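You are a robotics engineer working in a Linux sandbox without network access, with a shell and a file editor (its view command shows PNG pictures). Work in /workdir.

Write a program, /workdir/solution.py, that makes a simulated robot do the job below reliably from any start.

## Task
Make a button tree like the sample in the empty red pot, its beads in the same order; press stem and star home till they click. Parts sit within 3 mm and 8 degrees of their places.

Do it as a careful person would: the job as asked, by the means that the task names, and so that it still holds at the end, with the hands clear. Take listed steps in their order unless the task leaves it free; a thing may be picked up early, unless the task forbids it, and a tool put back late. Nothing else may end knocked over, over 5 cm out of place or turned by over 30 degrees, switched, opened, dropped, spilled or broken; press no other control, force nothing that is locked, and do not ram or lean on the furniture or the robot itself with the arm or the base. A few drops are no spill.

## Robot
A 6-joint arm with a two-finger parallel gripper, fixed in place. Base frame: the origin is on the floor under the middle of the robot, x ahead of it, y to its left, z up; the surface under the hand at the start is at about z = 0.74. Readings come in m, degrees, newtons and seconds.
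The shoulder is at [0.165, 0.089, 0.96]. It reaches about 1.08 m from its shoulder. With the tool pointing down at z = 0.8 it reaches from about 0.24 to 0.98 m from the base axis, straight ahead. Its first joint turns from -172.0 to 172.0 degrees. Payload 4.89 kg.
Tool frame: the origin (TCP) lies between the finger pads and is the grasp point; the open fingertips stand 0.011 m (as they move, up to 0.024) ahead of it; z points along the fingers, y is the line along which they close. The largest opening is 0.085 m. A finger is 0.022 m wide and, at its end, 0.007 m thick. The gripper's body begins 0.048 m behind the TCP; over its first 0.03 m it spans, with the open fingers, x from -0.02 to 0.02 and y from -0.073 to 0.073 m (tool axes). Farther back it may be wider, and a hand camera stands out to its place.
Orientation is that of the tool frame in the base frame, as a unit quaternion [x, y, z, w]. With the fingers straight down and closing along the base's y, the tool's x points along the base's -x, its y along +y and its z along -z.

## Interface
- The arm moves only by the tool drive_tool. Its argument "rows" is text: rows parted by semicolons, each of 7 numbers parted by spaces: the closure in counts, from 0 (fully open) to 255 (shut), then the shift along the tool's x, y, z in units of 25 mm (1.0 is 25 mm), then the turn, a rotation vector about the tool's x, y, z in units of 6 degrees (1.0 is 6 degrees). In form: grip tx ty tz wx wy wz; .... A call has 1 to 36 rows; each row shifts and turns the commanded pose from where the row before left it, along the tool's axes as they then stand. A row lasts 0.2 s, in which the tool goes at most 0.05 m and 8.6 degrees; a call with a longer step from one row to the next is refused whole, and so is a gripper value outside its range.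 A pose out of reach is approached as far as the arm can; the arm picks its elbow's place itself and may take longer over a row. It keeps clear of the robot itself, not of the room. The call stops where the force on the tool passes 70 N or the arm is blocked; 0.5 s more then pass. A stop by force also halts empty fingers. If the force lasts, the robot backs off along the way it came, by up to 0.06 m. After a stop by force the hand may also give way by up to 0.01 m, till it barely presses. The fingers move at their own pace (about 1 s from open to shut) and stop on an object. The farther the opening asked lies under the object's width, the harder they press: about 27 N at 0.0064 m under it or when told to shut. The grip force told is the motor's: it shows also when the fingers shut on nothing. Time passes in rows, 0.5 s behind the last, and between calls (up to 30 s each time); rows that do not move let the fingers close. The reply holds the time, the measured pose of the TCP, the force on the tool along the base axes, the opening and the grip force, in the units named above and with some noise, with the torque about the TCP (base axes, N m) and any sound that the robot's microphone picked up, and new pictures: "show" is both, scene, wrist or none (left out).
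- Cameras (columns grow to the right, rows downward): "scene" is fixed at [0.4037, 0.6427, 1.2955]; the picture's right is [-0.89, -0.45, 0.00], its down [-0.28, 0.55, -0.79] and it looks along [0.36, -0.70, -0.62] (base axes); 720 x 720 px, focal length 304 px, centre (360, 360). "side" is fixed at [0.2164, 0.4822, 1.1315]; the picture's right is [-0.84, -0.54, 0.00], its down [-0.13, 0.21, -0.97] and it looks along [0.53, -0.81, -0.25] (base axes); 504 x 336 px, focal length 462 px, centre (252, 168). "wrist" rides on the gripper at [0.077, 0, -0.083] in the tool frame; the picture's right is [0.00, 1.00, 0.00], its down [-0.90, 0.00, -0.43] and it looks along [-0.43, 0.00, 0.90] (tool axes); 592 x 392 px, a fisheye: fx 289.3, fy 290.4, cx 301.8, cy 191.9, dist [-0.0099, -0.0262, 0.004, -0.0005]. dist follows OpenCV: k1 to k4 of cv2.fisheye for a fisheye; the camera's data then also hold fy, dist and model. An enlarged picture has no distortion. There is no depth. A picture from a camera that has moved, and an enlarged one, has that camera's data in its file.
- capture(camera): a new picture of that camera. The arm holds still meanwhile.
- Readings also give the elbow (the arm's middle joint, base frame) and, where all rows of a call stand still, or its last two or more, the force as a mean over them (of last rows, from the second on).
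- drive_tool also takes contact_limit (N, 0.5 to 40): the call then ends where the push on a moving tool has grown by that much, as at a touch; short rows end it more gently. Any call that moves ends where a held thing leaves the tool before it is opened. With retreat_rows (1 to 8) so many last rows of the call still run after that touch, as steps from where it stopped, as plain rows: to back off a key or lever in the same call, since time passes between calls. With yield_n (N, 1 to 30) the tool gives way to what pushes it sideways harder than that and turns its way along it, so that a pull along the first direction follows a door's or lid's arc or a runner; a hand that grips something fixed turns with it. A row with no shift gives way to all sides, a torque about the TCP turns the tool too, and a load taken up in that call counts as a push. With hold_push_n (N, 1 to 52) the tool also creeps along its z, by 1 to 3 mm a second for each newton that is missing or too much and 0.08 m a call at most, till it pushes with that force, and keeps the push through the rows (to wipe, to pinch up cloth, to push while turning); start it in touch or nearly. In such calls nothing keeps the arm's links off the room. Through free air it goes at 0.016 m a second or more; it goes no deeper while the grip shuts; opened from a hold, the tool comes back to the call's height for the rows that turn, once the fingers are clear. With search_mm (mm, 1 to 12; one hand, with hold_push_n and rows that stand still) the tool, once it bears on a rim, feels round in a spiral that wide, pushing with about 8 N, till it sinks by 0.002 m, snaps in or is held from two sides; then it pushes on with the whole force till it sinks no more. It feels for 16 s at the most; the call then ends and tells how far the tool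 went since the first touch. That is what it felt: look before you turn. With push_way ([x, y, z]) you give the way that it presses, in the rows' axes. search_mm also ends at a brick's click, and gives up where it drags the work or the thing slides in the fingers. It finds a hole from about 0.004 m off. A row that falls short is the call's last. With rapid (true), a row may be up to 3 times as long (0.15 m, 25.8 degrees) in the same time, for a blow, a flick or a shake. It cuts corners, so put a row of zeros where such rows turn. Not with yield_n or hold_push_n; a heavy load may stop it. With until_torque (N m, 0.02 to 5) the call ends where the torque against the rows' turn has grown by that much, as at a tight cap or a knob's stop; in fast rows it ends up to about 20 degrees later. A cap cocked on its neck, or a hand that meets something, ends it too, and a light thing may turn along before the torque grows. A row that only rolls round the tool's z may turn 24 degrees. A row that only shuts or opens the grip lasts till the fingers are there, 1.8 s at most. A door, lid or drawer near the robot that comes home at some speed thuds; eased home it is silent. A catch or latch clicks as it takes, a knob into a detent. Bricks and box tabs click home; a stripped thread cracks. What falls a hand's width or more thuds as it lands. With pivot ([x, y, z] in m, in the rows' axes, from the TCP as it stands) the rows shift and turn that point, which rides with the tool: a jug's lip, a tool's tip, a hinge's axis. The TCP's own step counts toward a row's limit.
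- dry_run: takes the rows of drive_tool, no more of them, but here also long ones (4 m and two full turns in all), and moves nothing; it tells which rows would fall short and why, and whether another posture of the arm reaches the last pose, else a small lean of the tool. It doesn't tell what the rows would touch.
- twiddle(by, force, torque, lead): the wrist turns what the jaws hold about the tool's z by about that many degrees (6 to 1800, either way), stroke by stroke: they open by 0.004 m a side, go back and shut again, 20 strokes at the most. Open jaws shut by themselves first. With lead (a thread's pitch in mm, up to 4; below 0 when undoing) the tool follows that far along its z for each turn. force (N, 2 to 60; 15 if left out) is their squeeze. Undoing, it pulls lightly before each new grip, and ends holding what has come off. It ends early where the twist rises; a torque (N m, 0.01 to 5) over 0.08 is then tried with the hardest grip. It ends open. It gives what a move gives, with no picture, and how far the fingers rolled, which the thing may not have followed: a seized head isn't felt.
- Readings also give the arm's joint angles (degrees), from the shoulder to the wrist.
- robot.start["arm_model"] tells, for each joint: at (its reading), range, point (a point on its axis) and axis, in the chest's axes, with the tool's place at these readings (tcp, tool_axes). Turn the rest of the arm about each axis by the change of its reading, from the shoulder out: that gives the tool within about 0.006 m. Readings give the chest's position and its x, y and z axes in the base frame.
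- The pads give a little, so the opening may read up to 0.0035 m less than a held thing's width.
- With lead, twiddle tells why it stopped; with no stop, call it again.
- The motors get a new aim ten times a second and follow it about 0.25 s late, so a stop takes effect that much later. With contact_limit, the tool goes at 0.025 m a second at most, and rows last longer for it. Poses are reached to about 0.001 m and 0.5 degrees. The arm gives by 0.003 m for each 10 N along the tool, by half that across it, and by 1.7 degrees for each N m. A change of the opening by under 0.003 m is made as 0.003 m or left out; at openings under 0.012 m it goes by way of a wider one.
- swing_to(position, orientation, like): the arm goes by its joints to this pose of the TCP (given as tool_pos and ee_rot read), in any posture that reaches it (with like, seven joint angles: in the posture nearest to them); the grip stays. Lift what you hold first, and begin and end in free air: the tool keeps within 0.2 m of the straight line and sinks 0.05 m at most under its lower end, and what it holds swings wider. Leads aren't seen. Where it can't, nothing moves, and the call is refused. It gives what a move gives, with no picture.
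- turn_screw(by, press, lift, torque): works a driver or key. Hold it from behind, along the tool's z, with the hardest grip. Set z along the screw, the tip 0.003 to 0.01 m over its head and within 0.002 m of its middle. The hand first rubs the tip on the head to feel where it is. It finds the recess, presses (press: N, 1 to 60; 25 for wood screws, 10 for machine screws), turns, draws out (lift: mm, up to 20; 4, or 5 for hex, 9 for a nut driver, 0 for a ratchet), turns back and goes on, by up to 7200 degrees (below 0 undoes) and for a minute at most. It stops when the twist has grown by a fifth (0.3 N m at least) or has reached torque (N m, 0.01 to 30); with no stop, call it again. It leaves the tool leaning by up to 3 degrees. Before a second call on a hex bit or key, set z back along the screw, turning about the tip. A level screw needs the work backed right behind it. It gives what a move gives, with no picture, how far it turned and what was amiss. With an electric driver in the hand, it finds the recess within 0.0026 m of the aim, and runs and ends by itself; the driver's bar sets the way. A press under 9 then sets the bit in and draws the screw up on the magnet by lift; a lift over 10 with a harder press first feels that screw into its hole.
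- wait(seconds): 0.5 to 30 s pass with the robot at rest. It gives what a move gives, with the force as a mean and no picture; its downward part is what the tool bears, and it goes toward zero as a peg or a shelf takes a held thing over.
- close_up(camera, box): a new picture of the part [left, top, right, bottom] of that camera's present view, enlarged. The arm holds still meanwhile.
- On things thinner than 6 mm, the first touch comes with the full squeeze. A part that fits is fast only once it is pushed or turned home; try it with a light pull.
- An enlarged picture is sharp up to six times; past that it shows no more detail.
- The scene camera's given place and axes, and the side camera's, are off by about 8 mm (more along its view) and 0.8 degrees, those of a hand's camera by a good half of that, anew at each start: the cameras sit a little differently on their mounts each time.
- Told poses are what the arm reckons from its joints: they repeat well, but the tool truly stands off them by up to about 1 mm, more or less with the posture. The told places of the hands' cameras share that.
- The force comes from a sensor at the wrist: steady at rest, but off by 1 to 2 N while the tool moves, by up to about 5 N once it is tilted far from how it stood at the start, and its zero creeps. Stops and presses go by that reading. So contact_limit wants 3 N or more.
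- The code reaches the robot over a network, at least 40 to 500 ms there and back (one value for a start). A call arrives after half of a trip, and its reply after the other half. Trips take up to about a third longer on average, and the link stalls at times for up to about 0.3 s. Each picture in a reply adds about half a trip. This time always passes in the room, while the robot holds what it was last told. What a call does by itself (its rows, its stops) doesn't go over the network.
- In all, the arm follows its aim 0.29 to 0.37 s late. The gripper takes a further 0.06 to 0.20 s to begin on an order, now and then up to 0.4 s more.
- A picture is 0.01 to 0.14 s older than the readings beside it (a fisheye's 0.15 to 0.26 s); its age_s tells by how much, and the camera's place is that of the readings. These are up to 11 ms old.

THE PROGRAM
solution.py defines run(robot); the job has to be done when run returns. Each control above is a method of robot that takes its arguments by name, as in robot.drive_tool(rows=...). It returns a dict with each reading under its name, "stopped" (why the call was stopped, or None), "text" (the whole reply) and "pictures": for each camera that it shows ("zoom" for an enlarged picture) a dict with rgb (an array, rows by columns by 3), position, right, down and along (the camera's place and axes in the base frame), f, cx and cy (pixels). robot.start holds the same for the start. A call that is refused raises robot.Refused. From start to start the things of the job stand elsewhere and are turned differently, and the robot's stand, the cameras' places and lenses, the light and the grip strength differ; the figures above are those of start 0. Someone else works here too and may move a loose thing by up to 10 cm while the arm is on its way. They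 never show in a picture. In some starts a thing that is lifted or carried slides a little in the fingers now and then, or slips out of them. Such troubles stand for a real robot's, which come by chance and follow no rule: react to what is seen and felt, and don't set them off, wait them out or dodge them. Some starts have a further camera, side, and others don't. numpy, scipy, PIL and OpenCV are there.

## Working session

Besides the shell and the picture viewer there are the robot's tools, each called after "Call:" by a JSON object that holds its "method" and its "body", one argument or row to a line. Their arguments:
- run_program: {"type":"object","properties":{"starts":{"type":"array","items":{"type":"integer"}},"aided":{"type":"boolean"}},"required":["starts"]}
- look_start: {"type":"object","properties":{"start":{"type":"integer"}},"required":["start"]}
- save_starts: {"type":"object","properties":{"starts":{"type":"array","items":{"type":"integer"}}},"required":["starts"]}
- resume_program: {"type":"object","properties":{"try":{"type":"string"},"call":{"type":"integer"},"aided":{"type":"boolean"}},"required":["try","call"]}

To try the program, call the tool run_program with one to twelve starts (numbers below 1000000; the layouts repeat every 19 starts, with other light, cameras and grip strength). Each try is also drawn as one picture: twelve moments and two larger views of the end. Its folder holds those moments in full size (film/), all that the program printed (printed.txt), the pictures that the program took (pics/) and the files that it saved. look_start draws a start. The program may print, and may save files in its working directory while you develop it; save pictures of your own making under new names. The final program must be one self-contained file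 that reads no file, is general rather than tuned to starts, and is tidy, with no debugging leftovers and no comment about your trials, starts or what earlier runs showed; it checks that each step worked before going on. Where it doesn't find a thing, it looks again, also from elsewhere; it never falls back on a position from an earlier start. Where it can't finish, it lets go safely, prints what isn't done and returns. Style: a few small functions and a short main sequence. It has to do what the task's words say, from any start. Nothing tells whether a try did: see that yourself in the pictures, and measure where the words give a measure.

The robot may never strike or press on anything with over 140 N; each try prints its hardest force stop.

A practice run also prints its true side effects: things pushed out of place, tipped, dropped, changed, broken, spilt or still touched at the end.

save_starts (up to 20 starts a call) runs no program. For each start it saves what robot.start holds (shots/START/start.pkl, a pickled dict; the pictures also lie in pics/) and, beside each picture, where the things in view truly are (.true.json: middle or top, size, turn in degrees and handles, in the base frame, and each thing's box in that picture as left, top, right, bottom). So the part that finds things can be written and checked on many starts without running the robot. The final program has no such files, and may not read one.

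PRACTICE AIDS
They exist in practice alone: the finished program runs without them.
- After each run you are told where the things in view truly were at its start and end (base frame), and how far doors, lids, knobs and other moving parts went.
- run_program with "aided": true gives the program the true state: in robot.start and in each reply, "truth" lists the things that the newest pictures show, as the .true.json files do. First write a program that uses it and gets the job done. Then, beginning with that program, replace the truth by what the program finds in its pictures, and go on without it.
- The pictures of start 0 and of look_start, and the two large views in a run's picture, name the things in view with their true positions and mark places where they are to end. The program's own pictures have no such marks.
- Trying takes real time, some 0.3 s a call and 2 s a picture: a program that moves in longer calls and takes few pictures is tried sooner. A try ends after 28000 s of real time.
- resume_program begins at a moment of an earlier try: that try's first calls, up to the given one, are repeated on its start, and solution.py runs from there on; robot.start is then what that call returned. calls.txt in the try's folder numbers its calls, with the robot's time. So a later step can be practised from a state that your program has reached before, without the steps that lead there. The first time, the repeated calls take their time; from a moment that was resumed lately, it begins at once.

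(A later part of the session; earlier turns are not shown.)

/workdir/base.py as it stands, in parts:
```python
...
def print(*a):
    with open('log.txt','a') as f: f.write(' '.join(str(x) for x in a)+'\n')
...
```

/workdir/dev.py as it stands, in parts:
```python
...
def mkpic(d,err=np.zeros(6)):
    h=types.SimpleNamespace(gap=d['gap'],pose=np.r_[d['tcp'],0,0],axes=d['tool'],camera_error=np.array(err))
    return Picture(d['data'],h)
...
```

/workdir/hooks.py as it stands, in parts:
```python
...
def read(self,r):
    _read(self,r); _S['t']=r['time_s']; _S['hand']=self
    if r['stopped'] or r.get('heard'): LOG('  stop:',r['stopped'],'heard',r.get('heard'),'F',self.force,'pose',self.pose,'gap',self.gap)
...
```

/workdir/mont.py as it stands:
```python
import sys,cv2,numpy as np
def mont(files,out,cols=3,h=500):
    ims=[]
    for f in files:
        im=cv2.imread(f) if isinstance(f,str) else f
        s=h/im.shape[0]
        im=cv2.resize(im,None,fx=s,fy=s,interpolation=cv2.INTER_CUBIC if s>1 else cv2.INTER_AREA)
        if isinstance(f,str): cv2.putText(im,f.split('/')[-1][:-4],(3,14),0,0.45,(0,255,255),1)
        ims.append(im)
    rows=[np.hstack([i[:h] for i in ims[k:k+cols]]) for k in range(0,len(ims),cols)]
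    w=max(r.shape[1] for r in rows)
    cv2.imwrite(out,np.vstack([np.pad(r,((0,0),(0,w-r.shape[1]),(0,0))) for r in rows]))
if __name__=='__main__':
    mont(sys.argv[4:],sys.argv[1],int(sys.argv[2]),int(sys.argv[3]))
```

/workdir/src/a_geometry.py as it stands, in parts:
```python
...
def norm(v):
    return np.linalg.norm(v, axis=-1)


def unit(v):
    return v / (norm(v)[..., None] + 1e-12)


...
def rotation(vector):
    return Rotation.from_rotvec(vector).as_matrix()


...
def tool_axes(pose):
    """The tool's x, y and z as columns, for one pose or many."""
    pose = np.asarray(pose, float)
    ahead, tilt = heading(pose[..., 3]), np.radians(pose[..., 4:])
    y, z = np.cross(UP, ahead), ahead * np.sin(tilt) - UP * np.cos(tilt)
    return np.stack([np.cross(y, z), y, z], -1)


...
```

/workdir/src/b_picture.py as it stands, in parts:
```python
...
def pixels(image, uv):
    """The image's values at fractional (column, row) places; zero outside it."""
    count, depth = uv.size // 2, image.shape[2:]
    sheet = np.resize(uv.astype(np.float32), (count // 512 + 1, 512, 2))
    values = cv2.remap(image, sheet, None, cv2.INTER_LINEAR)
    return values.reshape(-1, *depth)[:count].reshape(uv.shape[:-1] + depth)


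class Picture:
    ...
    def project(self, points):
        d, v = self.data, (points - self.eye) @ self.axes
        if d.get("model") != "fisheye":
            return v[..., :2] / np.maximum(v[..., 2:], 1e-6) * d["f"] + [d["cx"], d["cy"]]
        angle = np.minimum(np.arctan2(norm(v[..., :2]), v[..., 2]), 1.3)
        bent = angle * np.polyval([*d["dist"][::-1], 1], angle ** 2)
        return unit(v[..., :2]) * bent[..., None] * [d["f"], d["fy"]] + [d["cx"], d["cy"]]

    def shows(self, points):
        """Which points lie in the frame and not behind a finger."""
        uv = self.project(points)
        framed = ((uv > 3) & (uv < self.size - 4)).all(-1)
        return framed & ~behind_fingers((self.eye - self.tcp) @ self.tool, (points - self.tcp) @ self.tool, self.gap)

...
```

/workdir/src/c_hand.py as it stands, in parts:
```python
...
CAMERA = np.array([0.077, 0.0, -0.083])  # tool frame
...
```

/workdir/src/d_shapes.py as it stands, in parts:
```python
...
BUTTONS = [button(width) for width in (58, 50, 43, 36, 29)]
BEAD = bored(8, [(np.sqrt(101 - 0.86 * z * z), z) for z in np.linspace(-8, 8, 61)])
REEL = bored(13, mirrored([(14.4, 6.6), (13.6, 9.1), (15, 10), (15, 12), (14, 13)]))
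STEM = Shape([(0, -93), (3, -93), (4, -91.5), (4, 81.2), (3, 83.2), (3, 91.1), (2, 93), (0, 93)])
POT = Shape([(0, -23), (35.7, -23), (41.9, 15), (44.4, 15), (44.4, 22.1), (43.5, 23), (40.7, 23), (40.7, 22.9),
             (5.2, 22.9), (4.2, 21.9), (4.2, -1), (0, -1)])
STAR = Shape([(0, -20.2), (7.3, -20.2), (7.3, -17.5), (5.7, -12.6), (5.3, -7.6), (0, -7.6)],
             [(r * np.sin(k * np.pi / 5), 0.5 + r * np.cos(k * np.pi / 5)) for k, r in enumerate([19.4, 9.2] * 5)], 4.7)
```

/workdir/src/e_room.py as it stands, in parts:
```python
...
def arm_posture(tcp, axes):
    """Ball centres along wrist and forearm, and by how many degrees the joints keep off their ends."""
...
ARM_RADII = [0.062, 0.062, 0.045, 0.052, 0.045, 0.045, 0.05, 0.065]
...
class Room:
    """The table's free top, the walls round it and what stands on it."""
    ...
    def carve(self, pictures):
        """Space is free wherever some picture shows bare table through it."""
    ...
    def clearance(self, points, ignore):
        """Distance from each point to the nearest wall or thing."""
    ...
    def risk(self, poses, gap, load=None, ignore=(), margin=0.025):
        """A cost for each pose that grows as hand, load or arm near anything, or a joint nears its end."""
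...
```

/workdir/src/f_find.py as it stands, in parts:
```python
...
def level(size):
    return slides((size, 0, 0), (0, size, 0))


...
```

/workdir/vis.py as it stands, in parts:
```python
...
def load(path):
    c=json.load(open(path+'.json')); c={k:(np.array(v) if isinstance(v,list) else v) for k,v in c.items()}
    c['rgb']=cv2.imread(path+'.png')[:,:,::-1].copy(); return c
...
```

View /workdir/v/m.png

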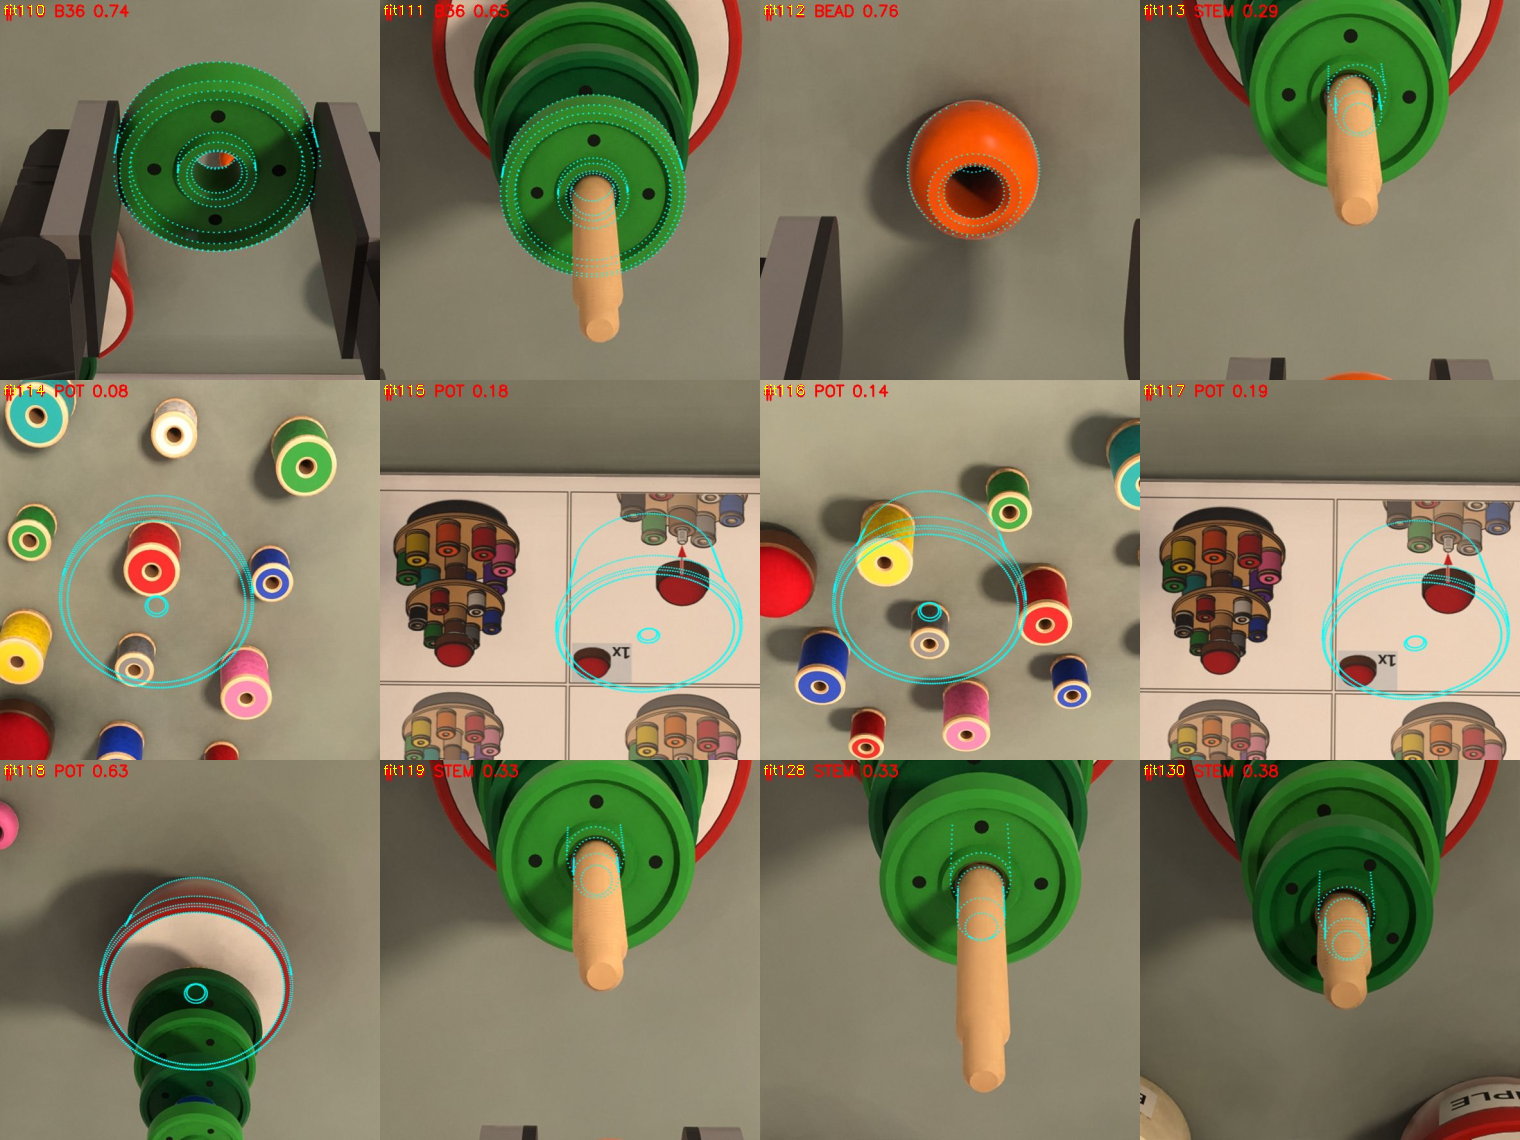

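```bash
cd /workdir && ls runs/011_start1/pics | head -20; ls runs/011_start1/pics | wc -l; cat dev.py t10.py; python3 -c "
import pickle,numpy as np
f=pickle.load(open('runs/011_start1/fits.pkl','rb')); print(f[112]); 
s=pickle.load(open('shots/0/start.pkl','rb')); print(s['arm_model'])"; cat runs/011_start1/pics/$(ls runs/011_start1/pics | grep zoom | grep true | head -1) | head -c 900
```

```text
000_scene.json
000_scene.png
000_side.json
000_side.png
000_wrist.json
000_wrist.png
002_wrist.json
002_wrist.png
005_wrist.json
005_wrist.png
007_wrist.json
007_wrist.png
010_wrist.json
010_wrist.png
012_wrist.json
012_wrist.png
015_wrist.json
015_wrist.png
018_zoom.json
018_zoom.png
254
import pickle,glob,types,json
src=''.join(open(f).read() for f in sorted(glob.glob('/workdir/src/[a-z]_*.py')))
exec(src)
from mont import mont
np.set_printoptions(precision=4,suppress=True,linewidth=170)
I3=np.eye(3)
def mkpic(d,err=np.zeros(6)):
    h=types.SimpleNamespace(gap=d['gap'],pose=np.r_[d['tcp'],0,0],axes=d['tool'],camera_error=np.array(err))
    return Picture(d['data'],h)
def from_reply(r,err=np.zeros(6)):
    return mkpic(dict(gap=r['finger_gap'],tcp=np.array(r['tool_pos']),tool=Rotation.from_quat(r['ee_rot']).as_matrix(),data=list(r['pictures'].values())[0]),err)
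def draw(pic,shape,p,R,scale=1,im=None,keep=None):
    if im is None: im=cv2.resize(pic.rgb[:,:,::-1],None,fx=scale,fy=scale,interpolation=cv2.INTER_CUBIC)
    pts,_=shape.edges((pic.eye-p)@R); P=p+pts@R.T
    P=P[pic.shows(P)&(keep(P) if keep else True)]
    for u,v in (pic.project(P)+0.5)*scale-0.5: cv2.circle(im,(int(u*16),int(v*16)),12,(255,255,0),-1,cv2.LINE_AA,4)
    return im
def rect(pic,o,ex,ey,nx,ny,res=1e-4,grid=5):
    a,b=np.meshgrid(np.arange(-nx,nx+res/2,res),np.arange(ny,-ny-res/2,-res))
    im=pixels(pic.rgb,pic.project(o+a[...,None]*ex+b[...,None]*ey))[:,:,::-1].copy()
    for k in range(-100,101):
        u=int(round((k*1e-3+nx)/res)); v=int(round((ny-k*1e-3)/res)); L=12 if k%5==0 else 5
        cv2.line(im,(u,0),(u,L),(255,255,0)); cv2.line(im,(0,v),(L,v),(255,255,0))
        if k%grid==0:
            cv2.putText(im,str(k),(u-6,24),0,0.35,(255,255,0)); cv2.putText(im,str(k),(14,v+4),0,0.35,(255,255,0))
            for j in range(-100,101,grid): cv2.circle(im,(u,int(round((ny-j*1e-3)/res))),1,(255,255,0),-1)
    return im
from dev import *
import sys,time
SH={'POT':POT,'STEM':STEM,'STAR':STAR,'BEAD':BEAD,'REEL':REEL,'?':SAMPLE_TREE,**{'B%d'%round(b.radius*2000):b for b in BUTTONS}}
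def load_room(path):
    d=pickle.load(open(path+'/room.pkl','rb')); P=[mkpic(v,d['err']) for v in d['views']]
    room=Room(P[0]); room.things=[Thing(n,SH[s],p,R) for n,s,p,R in d['things']]; room.carve(P); return room
if __name__=='__main__':
  for path in sys.argv[1:]:
    room=load_room(path); print(room.low,room.high)
    pot=[t for t in room.things if t.name=='pot'][0]
    for t in room.things:
        if t.shape in(POT,SAMPLE_TREE): continue
        hand=types.SimpleNamespace(gap=t.shape.width+0.016); t0=time.time()
        rise=2*t.shape.half-LOWEST_TOUCH.get(t.shape,0)+0.02
        try: g=plan_grasp(hand,room,t,rise,at_height(pot.place,0.786 if t.shape is STEM else TIP)); print(t.name,t.place,g[3:],room.risk(g[None],hand.gap,ignore=[t]).round(1),round(time.time()-t0,2))
        except Failed as e: print(t.name,t.place,e)
{'n': 113, 'shape': 'STEM', 'place': array([ 0.73248012, -0.16382906,  0.855     ]), 'axes': array([[1., 0., 0.],
       [0., 1., 0.],
       [0., 0., 1.]]), 'freedom': [[0.003, 0, 0, 0, 0, 0], [0, 0.003, 0, 0, 0, 0]], 'out': (array([ 0.71920581, -0.16396586,  0.855     ]), array([[1., 0., 0.],
       [0., 1., 0.],
       [0., 0., 1.]]), np.float64(0.29347534789274937)), 'tcp': array([ 0.7544, -0.1647,  0.9913]), 'tool': array([[-9.9997400e-01, -5.9999220e-03, -3.9999480e-03],
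       [-5.9999220e-03,  9.9998200e-01, -1.1999844e-05],
       [ 3.9999480e-03,  1.1999844e-05, -9.9999200e-01]]), 'gap': 0.019, 'err': array([-0.0008517 , -0.00361854, -0.00641343,  0.00210277,  0.00797908,
       -0.00781799]), 'call': 214, 'data': {'position': array([ 0.6766, -0.1646,  1.0744]), 'right': array([-0.0056,  1.    ,  0.0011]), 'down': array([0.9048, 0.0047, 0.426 ]), 'along': array([ 0.426 ,  0.0034, -0.9048]), 'f': 1664.3, 'cx': 294.7, 'cy': 397.1, 'age_s': 0.244}}
{'at': [-49.89, 11.92, 0.0, 96.45, 108.35, 89.94, -49.82], 'range': [[-170.0, 170.0], [-95.0, 112.0], [0.0, 0.0], [2.0, 164.0], [-66.0, 273.0], [-170.0, 170.0], [-175.0, 175.0]], 'point': [[0.06, 0.0, 0.0], [0.1655, 0.0889, 0.0], [0.1655, 0.0889, 0.0], [0.1219, -0.0626, 0.4158], [0.3616, -0.3471, 0.2923], [0.4587, -0.2653, 0.2923], [0.5232, -0.3417, 0.1922]], 'axis': [[0.0, 0.0, 1.0], [0.7648, 0.6443, 0.0], [0.0, 0.0, 0.0], [0.7648, 0.6443, 0.0], [-0.7648, -0.6443, 0.0], [-0.6443, 0.7648, 0.0004], [0.0005, 0.001, -1.0]], 'slides': [False, False, False, False, False, False, False], 'tcp': [0.5233, -0.3415, 0.0502], 'tool_axes': [[-1.0, 0.0011, -0.0005], [0.0011, 1.0, 0.001], [0.0005, 0.001, -1.0]]}cat: runs/011_start1/pics/: Is a directory
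```

```bash
cd /workdir && cat > replay.py <<'E'
from dev import *
import re,os,sys,time
from PIL import Image
SH={'POT':POT,'STEM':STEM,'STAR':STAR,'BEAD':BEAD,'REEL':REEL,**{'B%d'%round(b.radius*2000):b for b in BUTTONS}}
def load(run):
    run='/workdir/runs/'+run; F=pickle.load(open(run+'/fits.pkl','rb'))
    J=[(f,json.load(open(f))) for f in sorted(glob.glob(run+'/pics/*_zoom.json'))]
    E={int(m[1]):np.array(m[2].split(),float)*1e-3 for m in re.finditer(r'fit#(\d+) .*ERR \[([^\]]*)\]',open(run+'/log.txt').read())}
    for f in F:
        d=f['data']; c=[n for n,j in J if np.allclose(j['position'],d['position'],atol=1e-5) and abs(j['cx']-d['cx'])<.01 and abs(j['cy']-d['cy'])<.01]
        f['file']=c[0][:-4]+'png' if c else None; f['true']=f['out'][0]-E[f['n']] if f['n'] in E else None; f['run']=run
    return F
def pic(f):
    d=dict(f); d['data']=dict(f['data'],rgb=np.array(Image.open(f['file']).convert('RGB'))); return mkpic(d,f['err'])
E
python3 - <<'E'
def sub(f,a,b):
    s=open(f).read(); assert s.count(a)==1,(f,a,s.count(a)); open(f,'w').write(s.replace(a,b))
E
cat > t11.py <<'E'
from replay import *
def fit2(picture, shape, place, axes, freedom, keep=None, stages=((7, 1500, 2), (3.5, 400, 3), (1.8, 250, 3), (1.2, 150, 3)),clip=9,prior=0.004):
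    freedom, random, edges = np.array(freedom, float), np.random.default_rng(0), picture.edges()
    best, spread = np.zeros(len(freedom)), np.eye(len(freedom))
    def moved(amounts):
        change = amounts @ freedom
        return place + change[..., :3], rotation(change[..., 3:]) @ axes
    for blur, count, rounds in stages:
        field = cv2.GaussianBlur(edges, (0, 0), blur) * blur * 2.5
        field/= np.maximum(norm(field)/clip,1)[...,None]
        middle, frame = moved(best)
        points, tangents = shape.edges((picture.eye - middle) @ frame)
        world = middle + points @ frame.T
        used = np.flatnonzero(picture.shows(world) & (keep(points) if keep else True))
        if len(used) < 30:
            return place, axes, 0.0
        used = random.permutation(used)[:500]
        du, dv = unit(picture.project(world[used] + 1e-4 * tangents[used] @ frame.T) - picture.project(world[used])).T
        doubled = np.stack([dv ** 2 - du ** 2, -2 * du * dv], -1)
        for _ in range(rounds):
            tries = np.vstack([best, random.multivariate_normal(best, spread, count)])
            middles, frames = moved(tries)
            uv = picture.project(middles[:, None] + points[used] @ frames.transpose(0, 2, 1))
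            match = (pixels(field, uv) * doubled).sum(-1).mean(-1)
            elite = np.argsort(prior * (tries ** 2).sum(1) - match)[:max(12, count // 40)]
            best, scatter = tries[elite[0]], tries[elite] - tries[elite[0]]
            spread = 1.5 * scatter.T @ scatter / len(elite) + 1e-6 * np.eye(len(best))
    return *moved(best), match[elite[0]]
if __name__=='__main__':
  F=[f for r in ('010_start0','011_start1','011_start2','011_start4') for f in load(r) if f['shape']=='STEM' and len(f['freedom'])<=3 and f['file'] and f['true'] is not None and norm(f['true']-f['place'])<0.02]
  print(len(F),pic(F[0]).rgb.shape)
  rng=np.random.default_rng(1)
  for name,kw in [('old',{}),('clip1',dict(clip=1)),('clip.6',dict(clip=.6)),('fine',dict(clip=1,stages=((3.5, 3000, 2), (1.8, 400, 3), (1.2, 150, 3))))]:
    out=[]
    for f in F:
        p=pic(f); st=f['true']+np.r_[rng.normal(0,0.0025,2),0]; st[2]=f['place'][2]
        q,R,m=fit2(p,STEM,st,f['axes'],level(0.003),keep=lambda P:P[:,2]>STEM.half-0.025,**kw); out.append((norm(q-f['true'])*1e3,m))
    out=np.array(out); print(name,'bad',(out[:,0]>3).sum(),out[out[:,0]>3].round(2).tolist(),'good m',np.percentile(out[out[:,0]<3,1],[0,10,50]))
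E
python3 t11.py
```

```text
61 (592, 592, 3)
old bad 32 [[4.79, 0.48], [4.62, 0.53], [14.97, 0.42], [3.88, 0.56], [12.8, 0.33], [14.12, 0.33], [12.86, 0.29], [7.51, 0.38], [8.34, 0.38], [8.59, 0.31], [8.3, 0.39], [8.2, 0.31], [7.87, 0.41], [7.2, 0.3], [7.6, 0.37], [7.88, 0.31], [7.45, 0.31], [8.0, 0.38], [7.79, 0.33], [7.42, 0.38], [7.16, 0.27], [6.96, 0.3], [7.22, 0.28], [7.74, 0.34], [7.99, 0.34], [8.06, 0.36], [7.4, 0.29], [7.73, 0.34], [7.93, 0.34], [7.42, 0.3], [9.32, 0.54], [9.16, 0.52]] good m [0.3745 0.499  0.5409]
clip1 bad 22 [[4.82, 0.47], [9.72, 0.14], [3.86, 0.55], [7.64, 0.36], [8.38, 0.39], [7.19, 0.3], [7.17, 0.34], [7.42, 0.31], [7.77, 0.32], [7.97, 0.37], [7.52, 0.37], [7.22, 0.26], [7.96, 0.33], [7.74, 0.34], [7.12, 0.3], [7.98, 0.33], [7.2, 0.3], [7.72, 0.34], [8.37, 0.33], [7.41, 0.3], [9.31, 0.52], [9.14, 0.5]] good m [0.3679 0.4901 0.5254]
clip.6 bad 13 [[9.06, 0.12], [4.97, 0.33], [3.88, 0.37], [7.54, 0.29], [8.45, 0.3], [7.6, 0.29], [7.81, 0.26], [4.75, 0.23], [7.94, 0.24], [4.4, 0.25], [4.66, 0.26], [9.3, 0.36], [9.05, 0.35]] good m [0.2927 0.3377 0.3672]
fine bad 6 [[4.7, 0.47], [4.61, 0.52], [3.86, 0.55], [8.4, 0.39], [9.32, 0.52], [10.49, 0.22]] good m [0.3676 0.4803 0.5189]
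```

```bash
cd /workdir && cat > t12.py <<'E'
from t11 import *
ST=((7,300,3),(3.5,300,3),(1.8,250,3),(1.2,150,3))
def multi(p,sh,st,ax,fr,keep,firsts=(0,1,2),n=2000,**kw):
    R=[fit2(p,sh,st,ax,fr,keep,stages=((ST[k][0],n,1),)+ST[k:],**kw) for k in firsts]
    return max(R,key=lambda r:r[2])
F=[f for r in ('010_start0','011_start1','011_start2') for f in load(r) if f['shape']=='STEM' and len(f['freedom'])<=3 and f['file'] and f['true'] is not None and norm(f['true']-f['place'])<0.02 and f['err'].any()]
for name,kw in [('012',dict(clip=1)),('012 noclip',dict()),('2',dict(firsts=(2,))),('02',dict(firsts=(0,2))),('1',dict(firsts=(1,),clip=1))]:
    out=[];rng=np.random.default_rng(1);t=time.time()
    for f in F:
        p=pic(f); st=f['true']+np.r_[rng.normal(0,0.0025,2),0]; st[2]=f['place'][2]
        q,R,m=multi(p,STEM,st,f['axes'],level(0.003),lambda P:P[:,2]>STEM.half-0.025,**kw); out.append((norm(q-f['true'])*1e3,m,norm(st-f['true'])*1e3))
    out=np.array(out); print(name,'bad',(out[:,0]>3).sum(),out[out[:,0]>3].round(2).tolist(),'good m',np.percentile(out[out[:,0]<3,1],[0,10,50]),(time.time()-t)/len(F))
E
python3 t12.py; cd runs; python3 ../mont.py ../v/m.png 4 380 011_start2/fit090.jpg 011_start2/fit094.jpg 011_start4/fit002.jpg 011_start4/fit005.jpg 010_start0/fit083.jpg 010_start0/fit097.jpg 010_start0/fit105.jpg 010_start0/fit104.jpg
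```

```text
012 bad 0 [] good m [0.3678 0.4804 0.5179] 0.4364965698935769
012 noclip bad 0 [] good m [0.3746 0.4893 0.5292] 0.42122836979952727
2 bad 1 [[10.61, 0.28, 8.26]] good m [0.3746 0.4884 0.528 ] 0.12423874248157848
02 bad 0 [] good m [0.3746 0.4893 0.5292] 0.2883371656591242
1 bad 2 [[10.46, 0.29, 8.26], [7.17, 0.3, 2.77]] good m [0.3673 0.4791 0.5178] 0.1471369353207675
```

View /workdir/v/m.png

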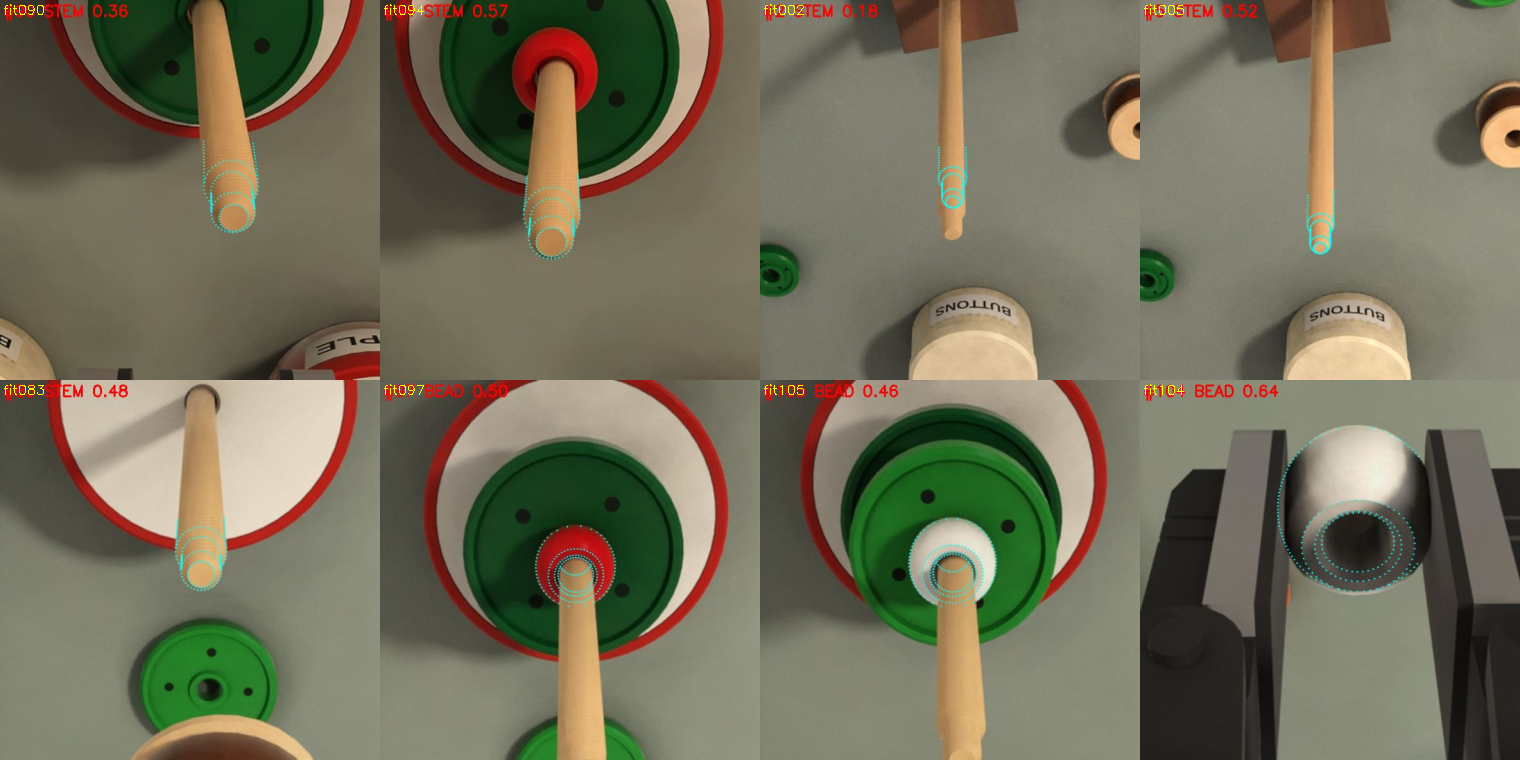

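```bash
cd /workdir && cat >> replay.py <<'E'
def wrist_pics(run,err=np.zeros(6)):
    run='/workdir/runs/'+run; out=[]; fs=sorted(glob.glob(run+'/pics/*_wrist.json'))
    def cam(j): return np.array([j[k] for k in('right','down','along')]).T
    Rc=np.array([[0,1,0],[-.9026,0,-.4305],[-.4305,0,.9026]]).T
    for f in fs:
        j=json.load(open(f)); j={k:(np.array(v) if isinstance(v,list) else v) for k,v in j.items()}; j['rgb']=np.array(Image.open(f[:-4]+'png').convert('RGB'))
        tool=Rotation.from_matrix(cam(j)@Rc.T).as_matrix()
        out.append(mkpic(dict(gap=0.085,tcp=j['position']-tool@CAMERA,tool=tool,data=j),err))
    return out
E
cat > t13.py <<'E'
from replay import *
P=wrist_pics('011_start3'); print(len(P),[p.tcp for p in P])
room=Room(P[1]); print(room.low,room.high); room.carve(P[2:7]); print(room.low,room.high)
for p in ([0.8732,-0.0268,1.1206,0,0],[0.7923,-0.2438,1.0554,0,20]):
    p=np.array(p); arm,spare=arm_posture(p[:3],tool_axes(p)); print(room.risk(p[None],0.085),spare,arm[:4],room.clearance(arm,[])-ARM_RADII)
E
python3 t13.py
```

```text
7 [array([0.5372, 0.1597, 1.0551]), array([ 0.5002, -0.0006,  1.18  ]), array([ 0.5009, -0.0013,  1.18  ]), array([ 0.6648, -0.0277,  1.1233]), array([ 0.6656, -0.259 ,  1.1235]), array([ 0.8095, -0.2789,  1.1068]), array([ 0.8745, -0.0278,  1.1205])]
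[ 0.328  -0.4995] [1.0365 0.604 ]
[ 0.2755 -0.4995] [1.044 0.604]
[0.7521] 1.3277043338734913 [[ 0.8732 -0.0268  1.3626]
 [ 0.7752 -0.0071  1.3626]
 [ 0.762  -0.0728  1.3626]
 [ 0.7452 -0.1561  1.3626]] [0.1088 0.1241 0.1871 0.1838 0.2394 0.172  0.1089 0.075 ]
[0.] 49.643512169002484 [[ 0.7095 -0.2438  1.2828]
 [ 0.6283 -0.1936  1.2532]
 [ 0.593  -0.2506  1.2532]
 [ 0.5484 -0.3229  1.2532]] [0.1456 0.1771 0.1809 0.1246 0.1364 0.0967 0.09   0.0867]
```

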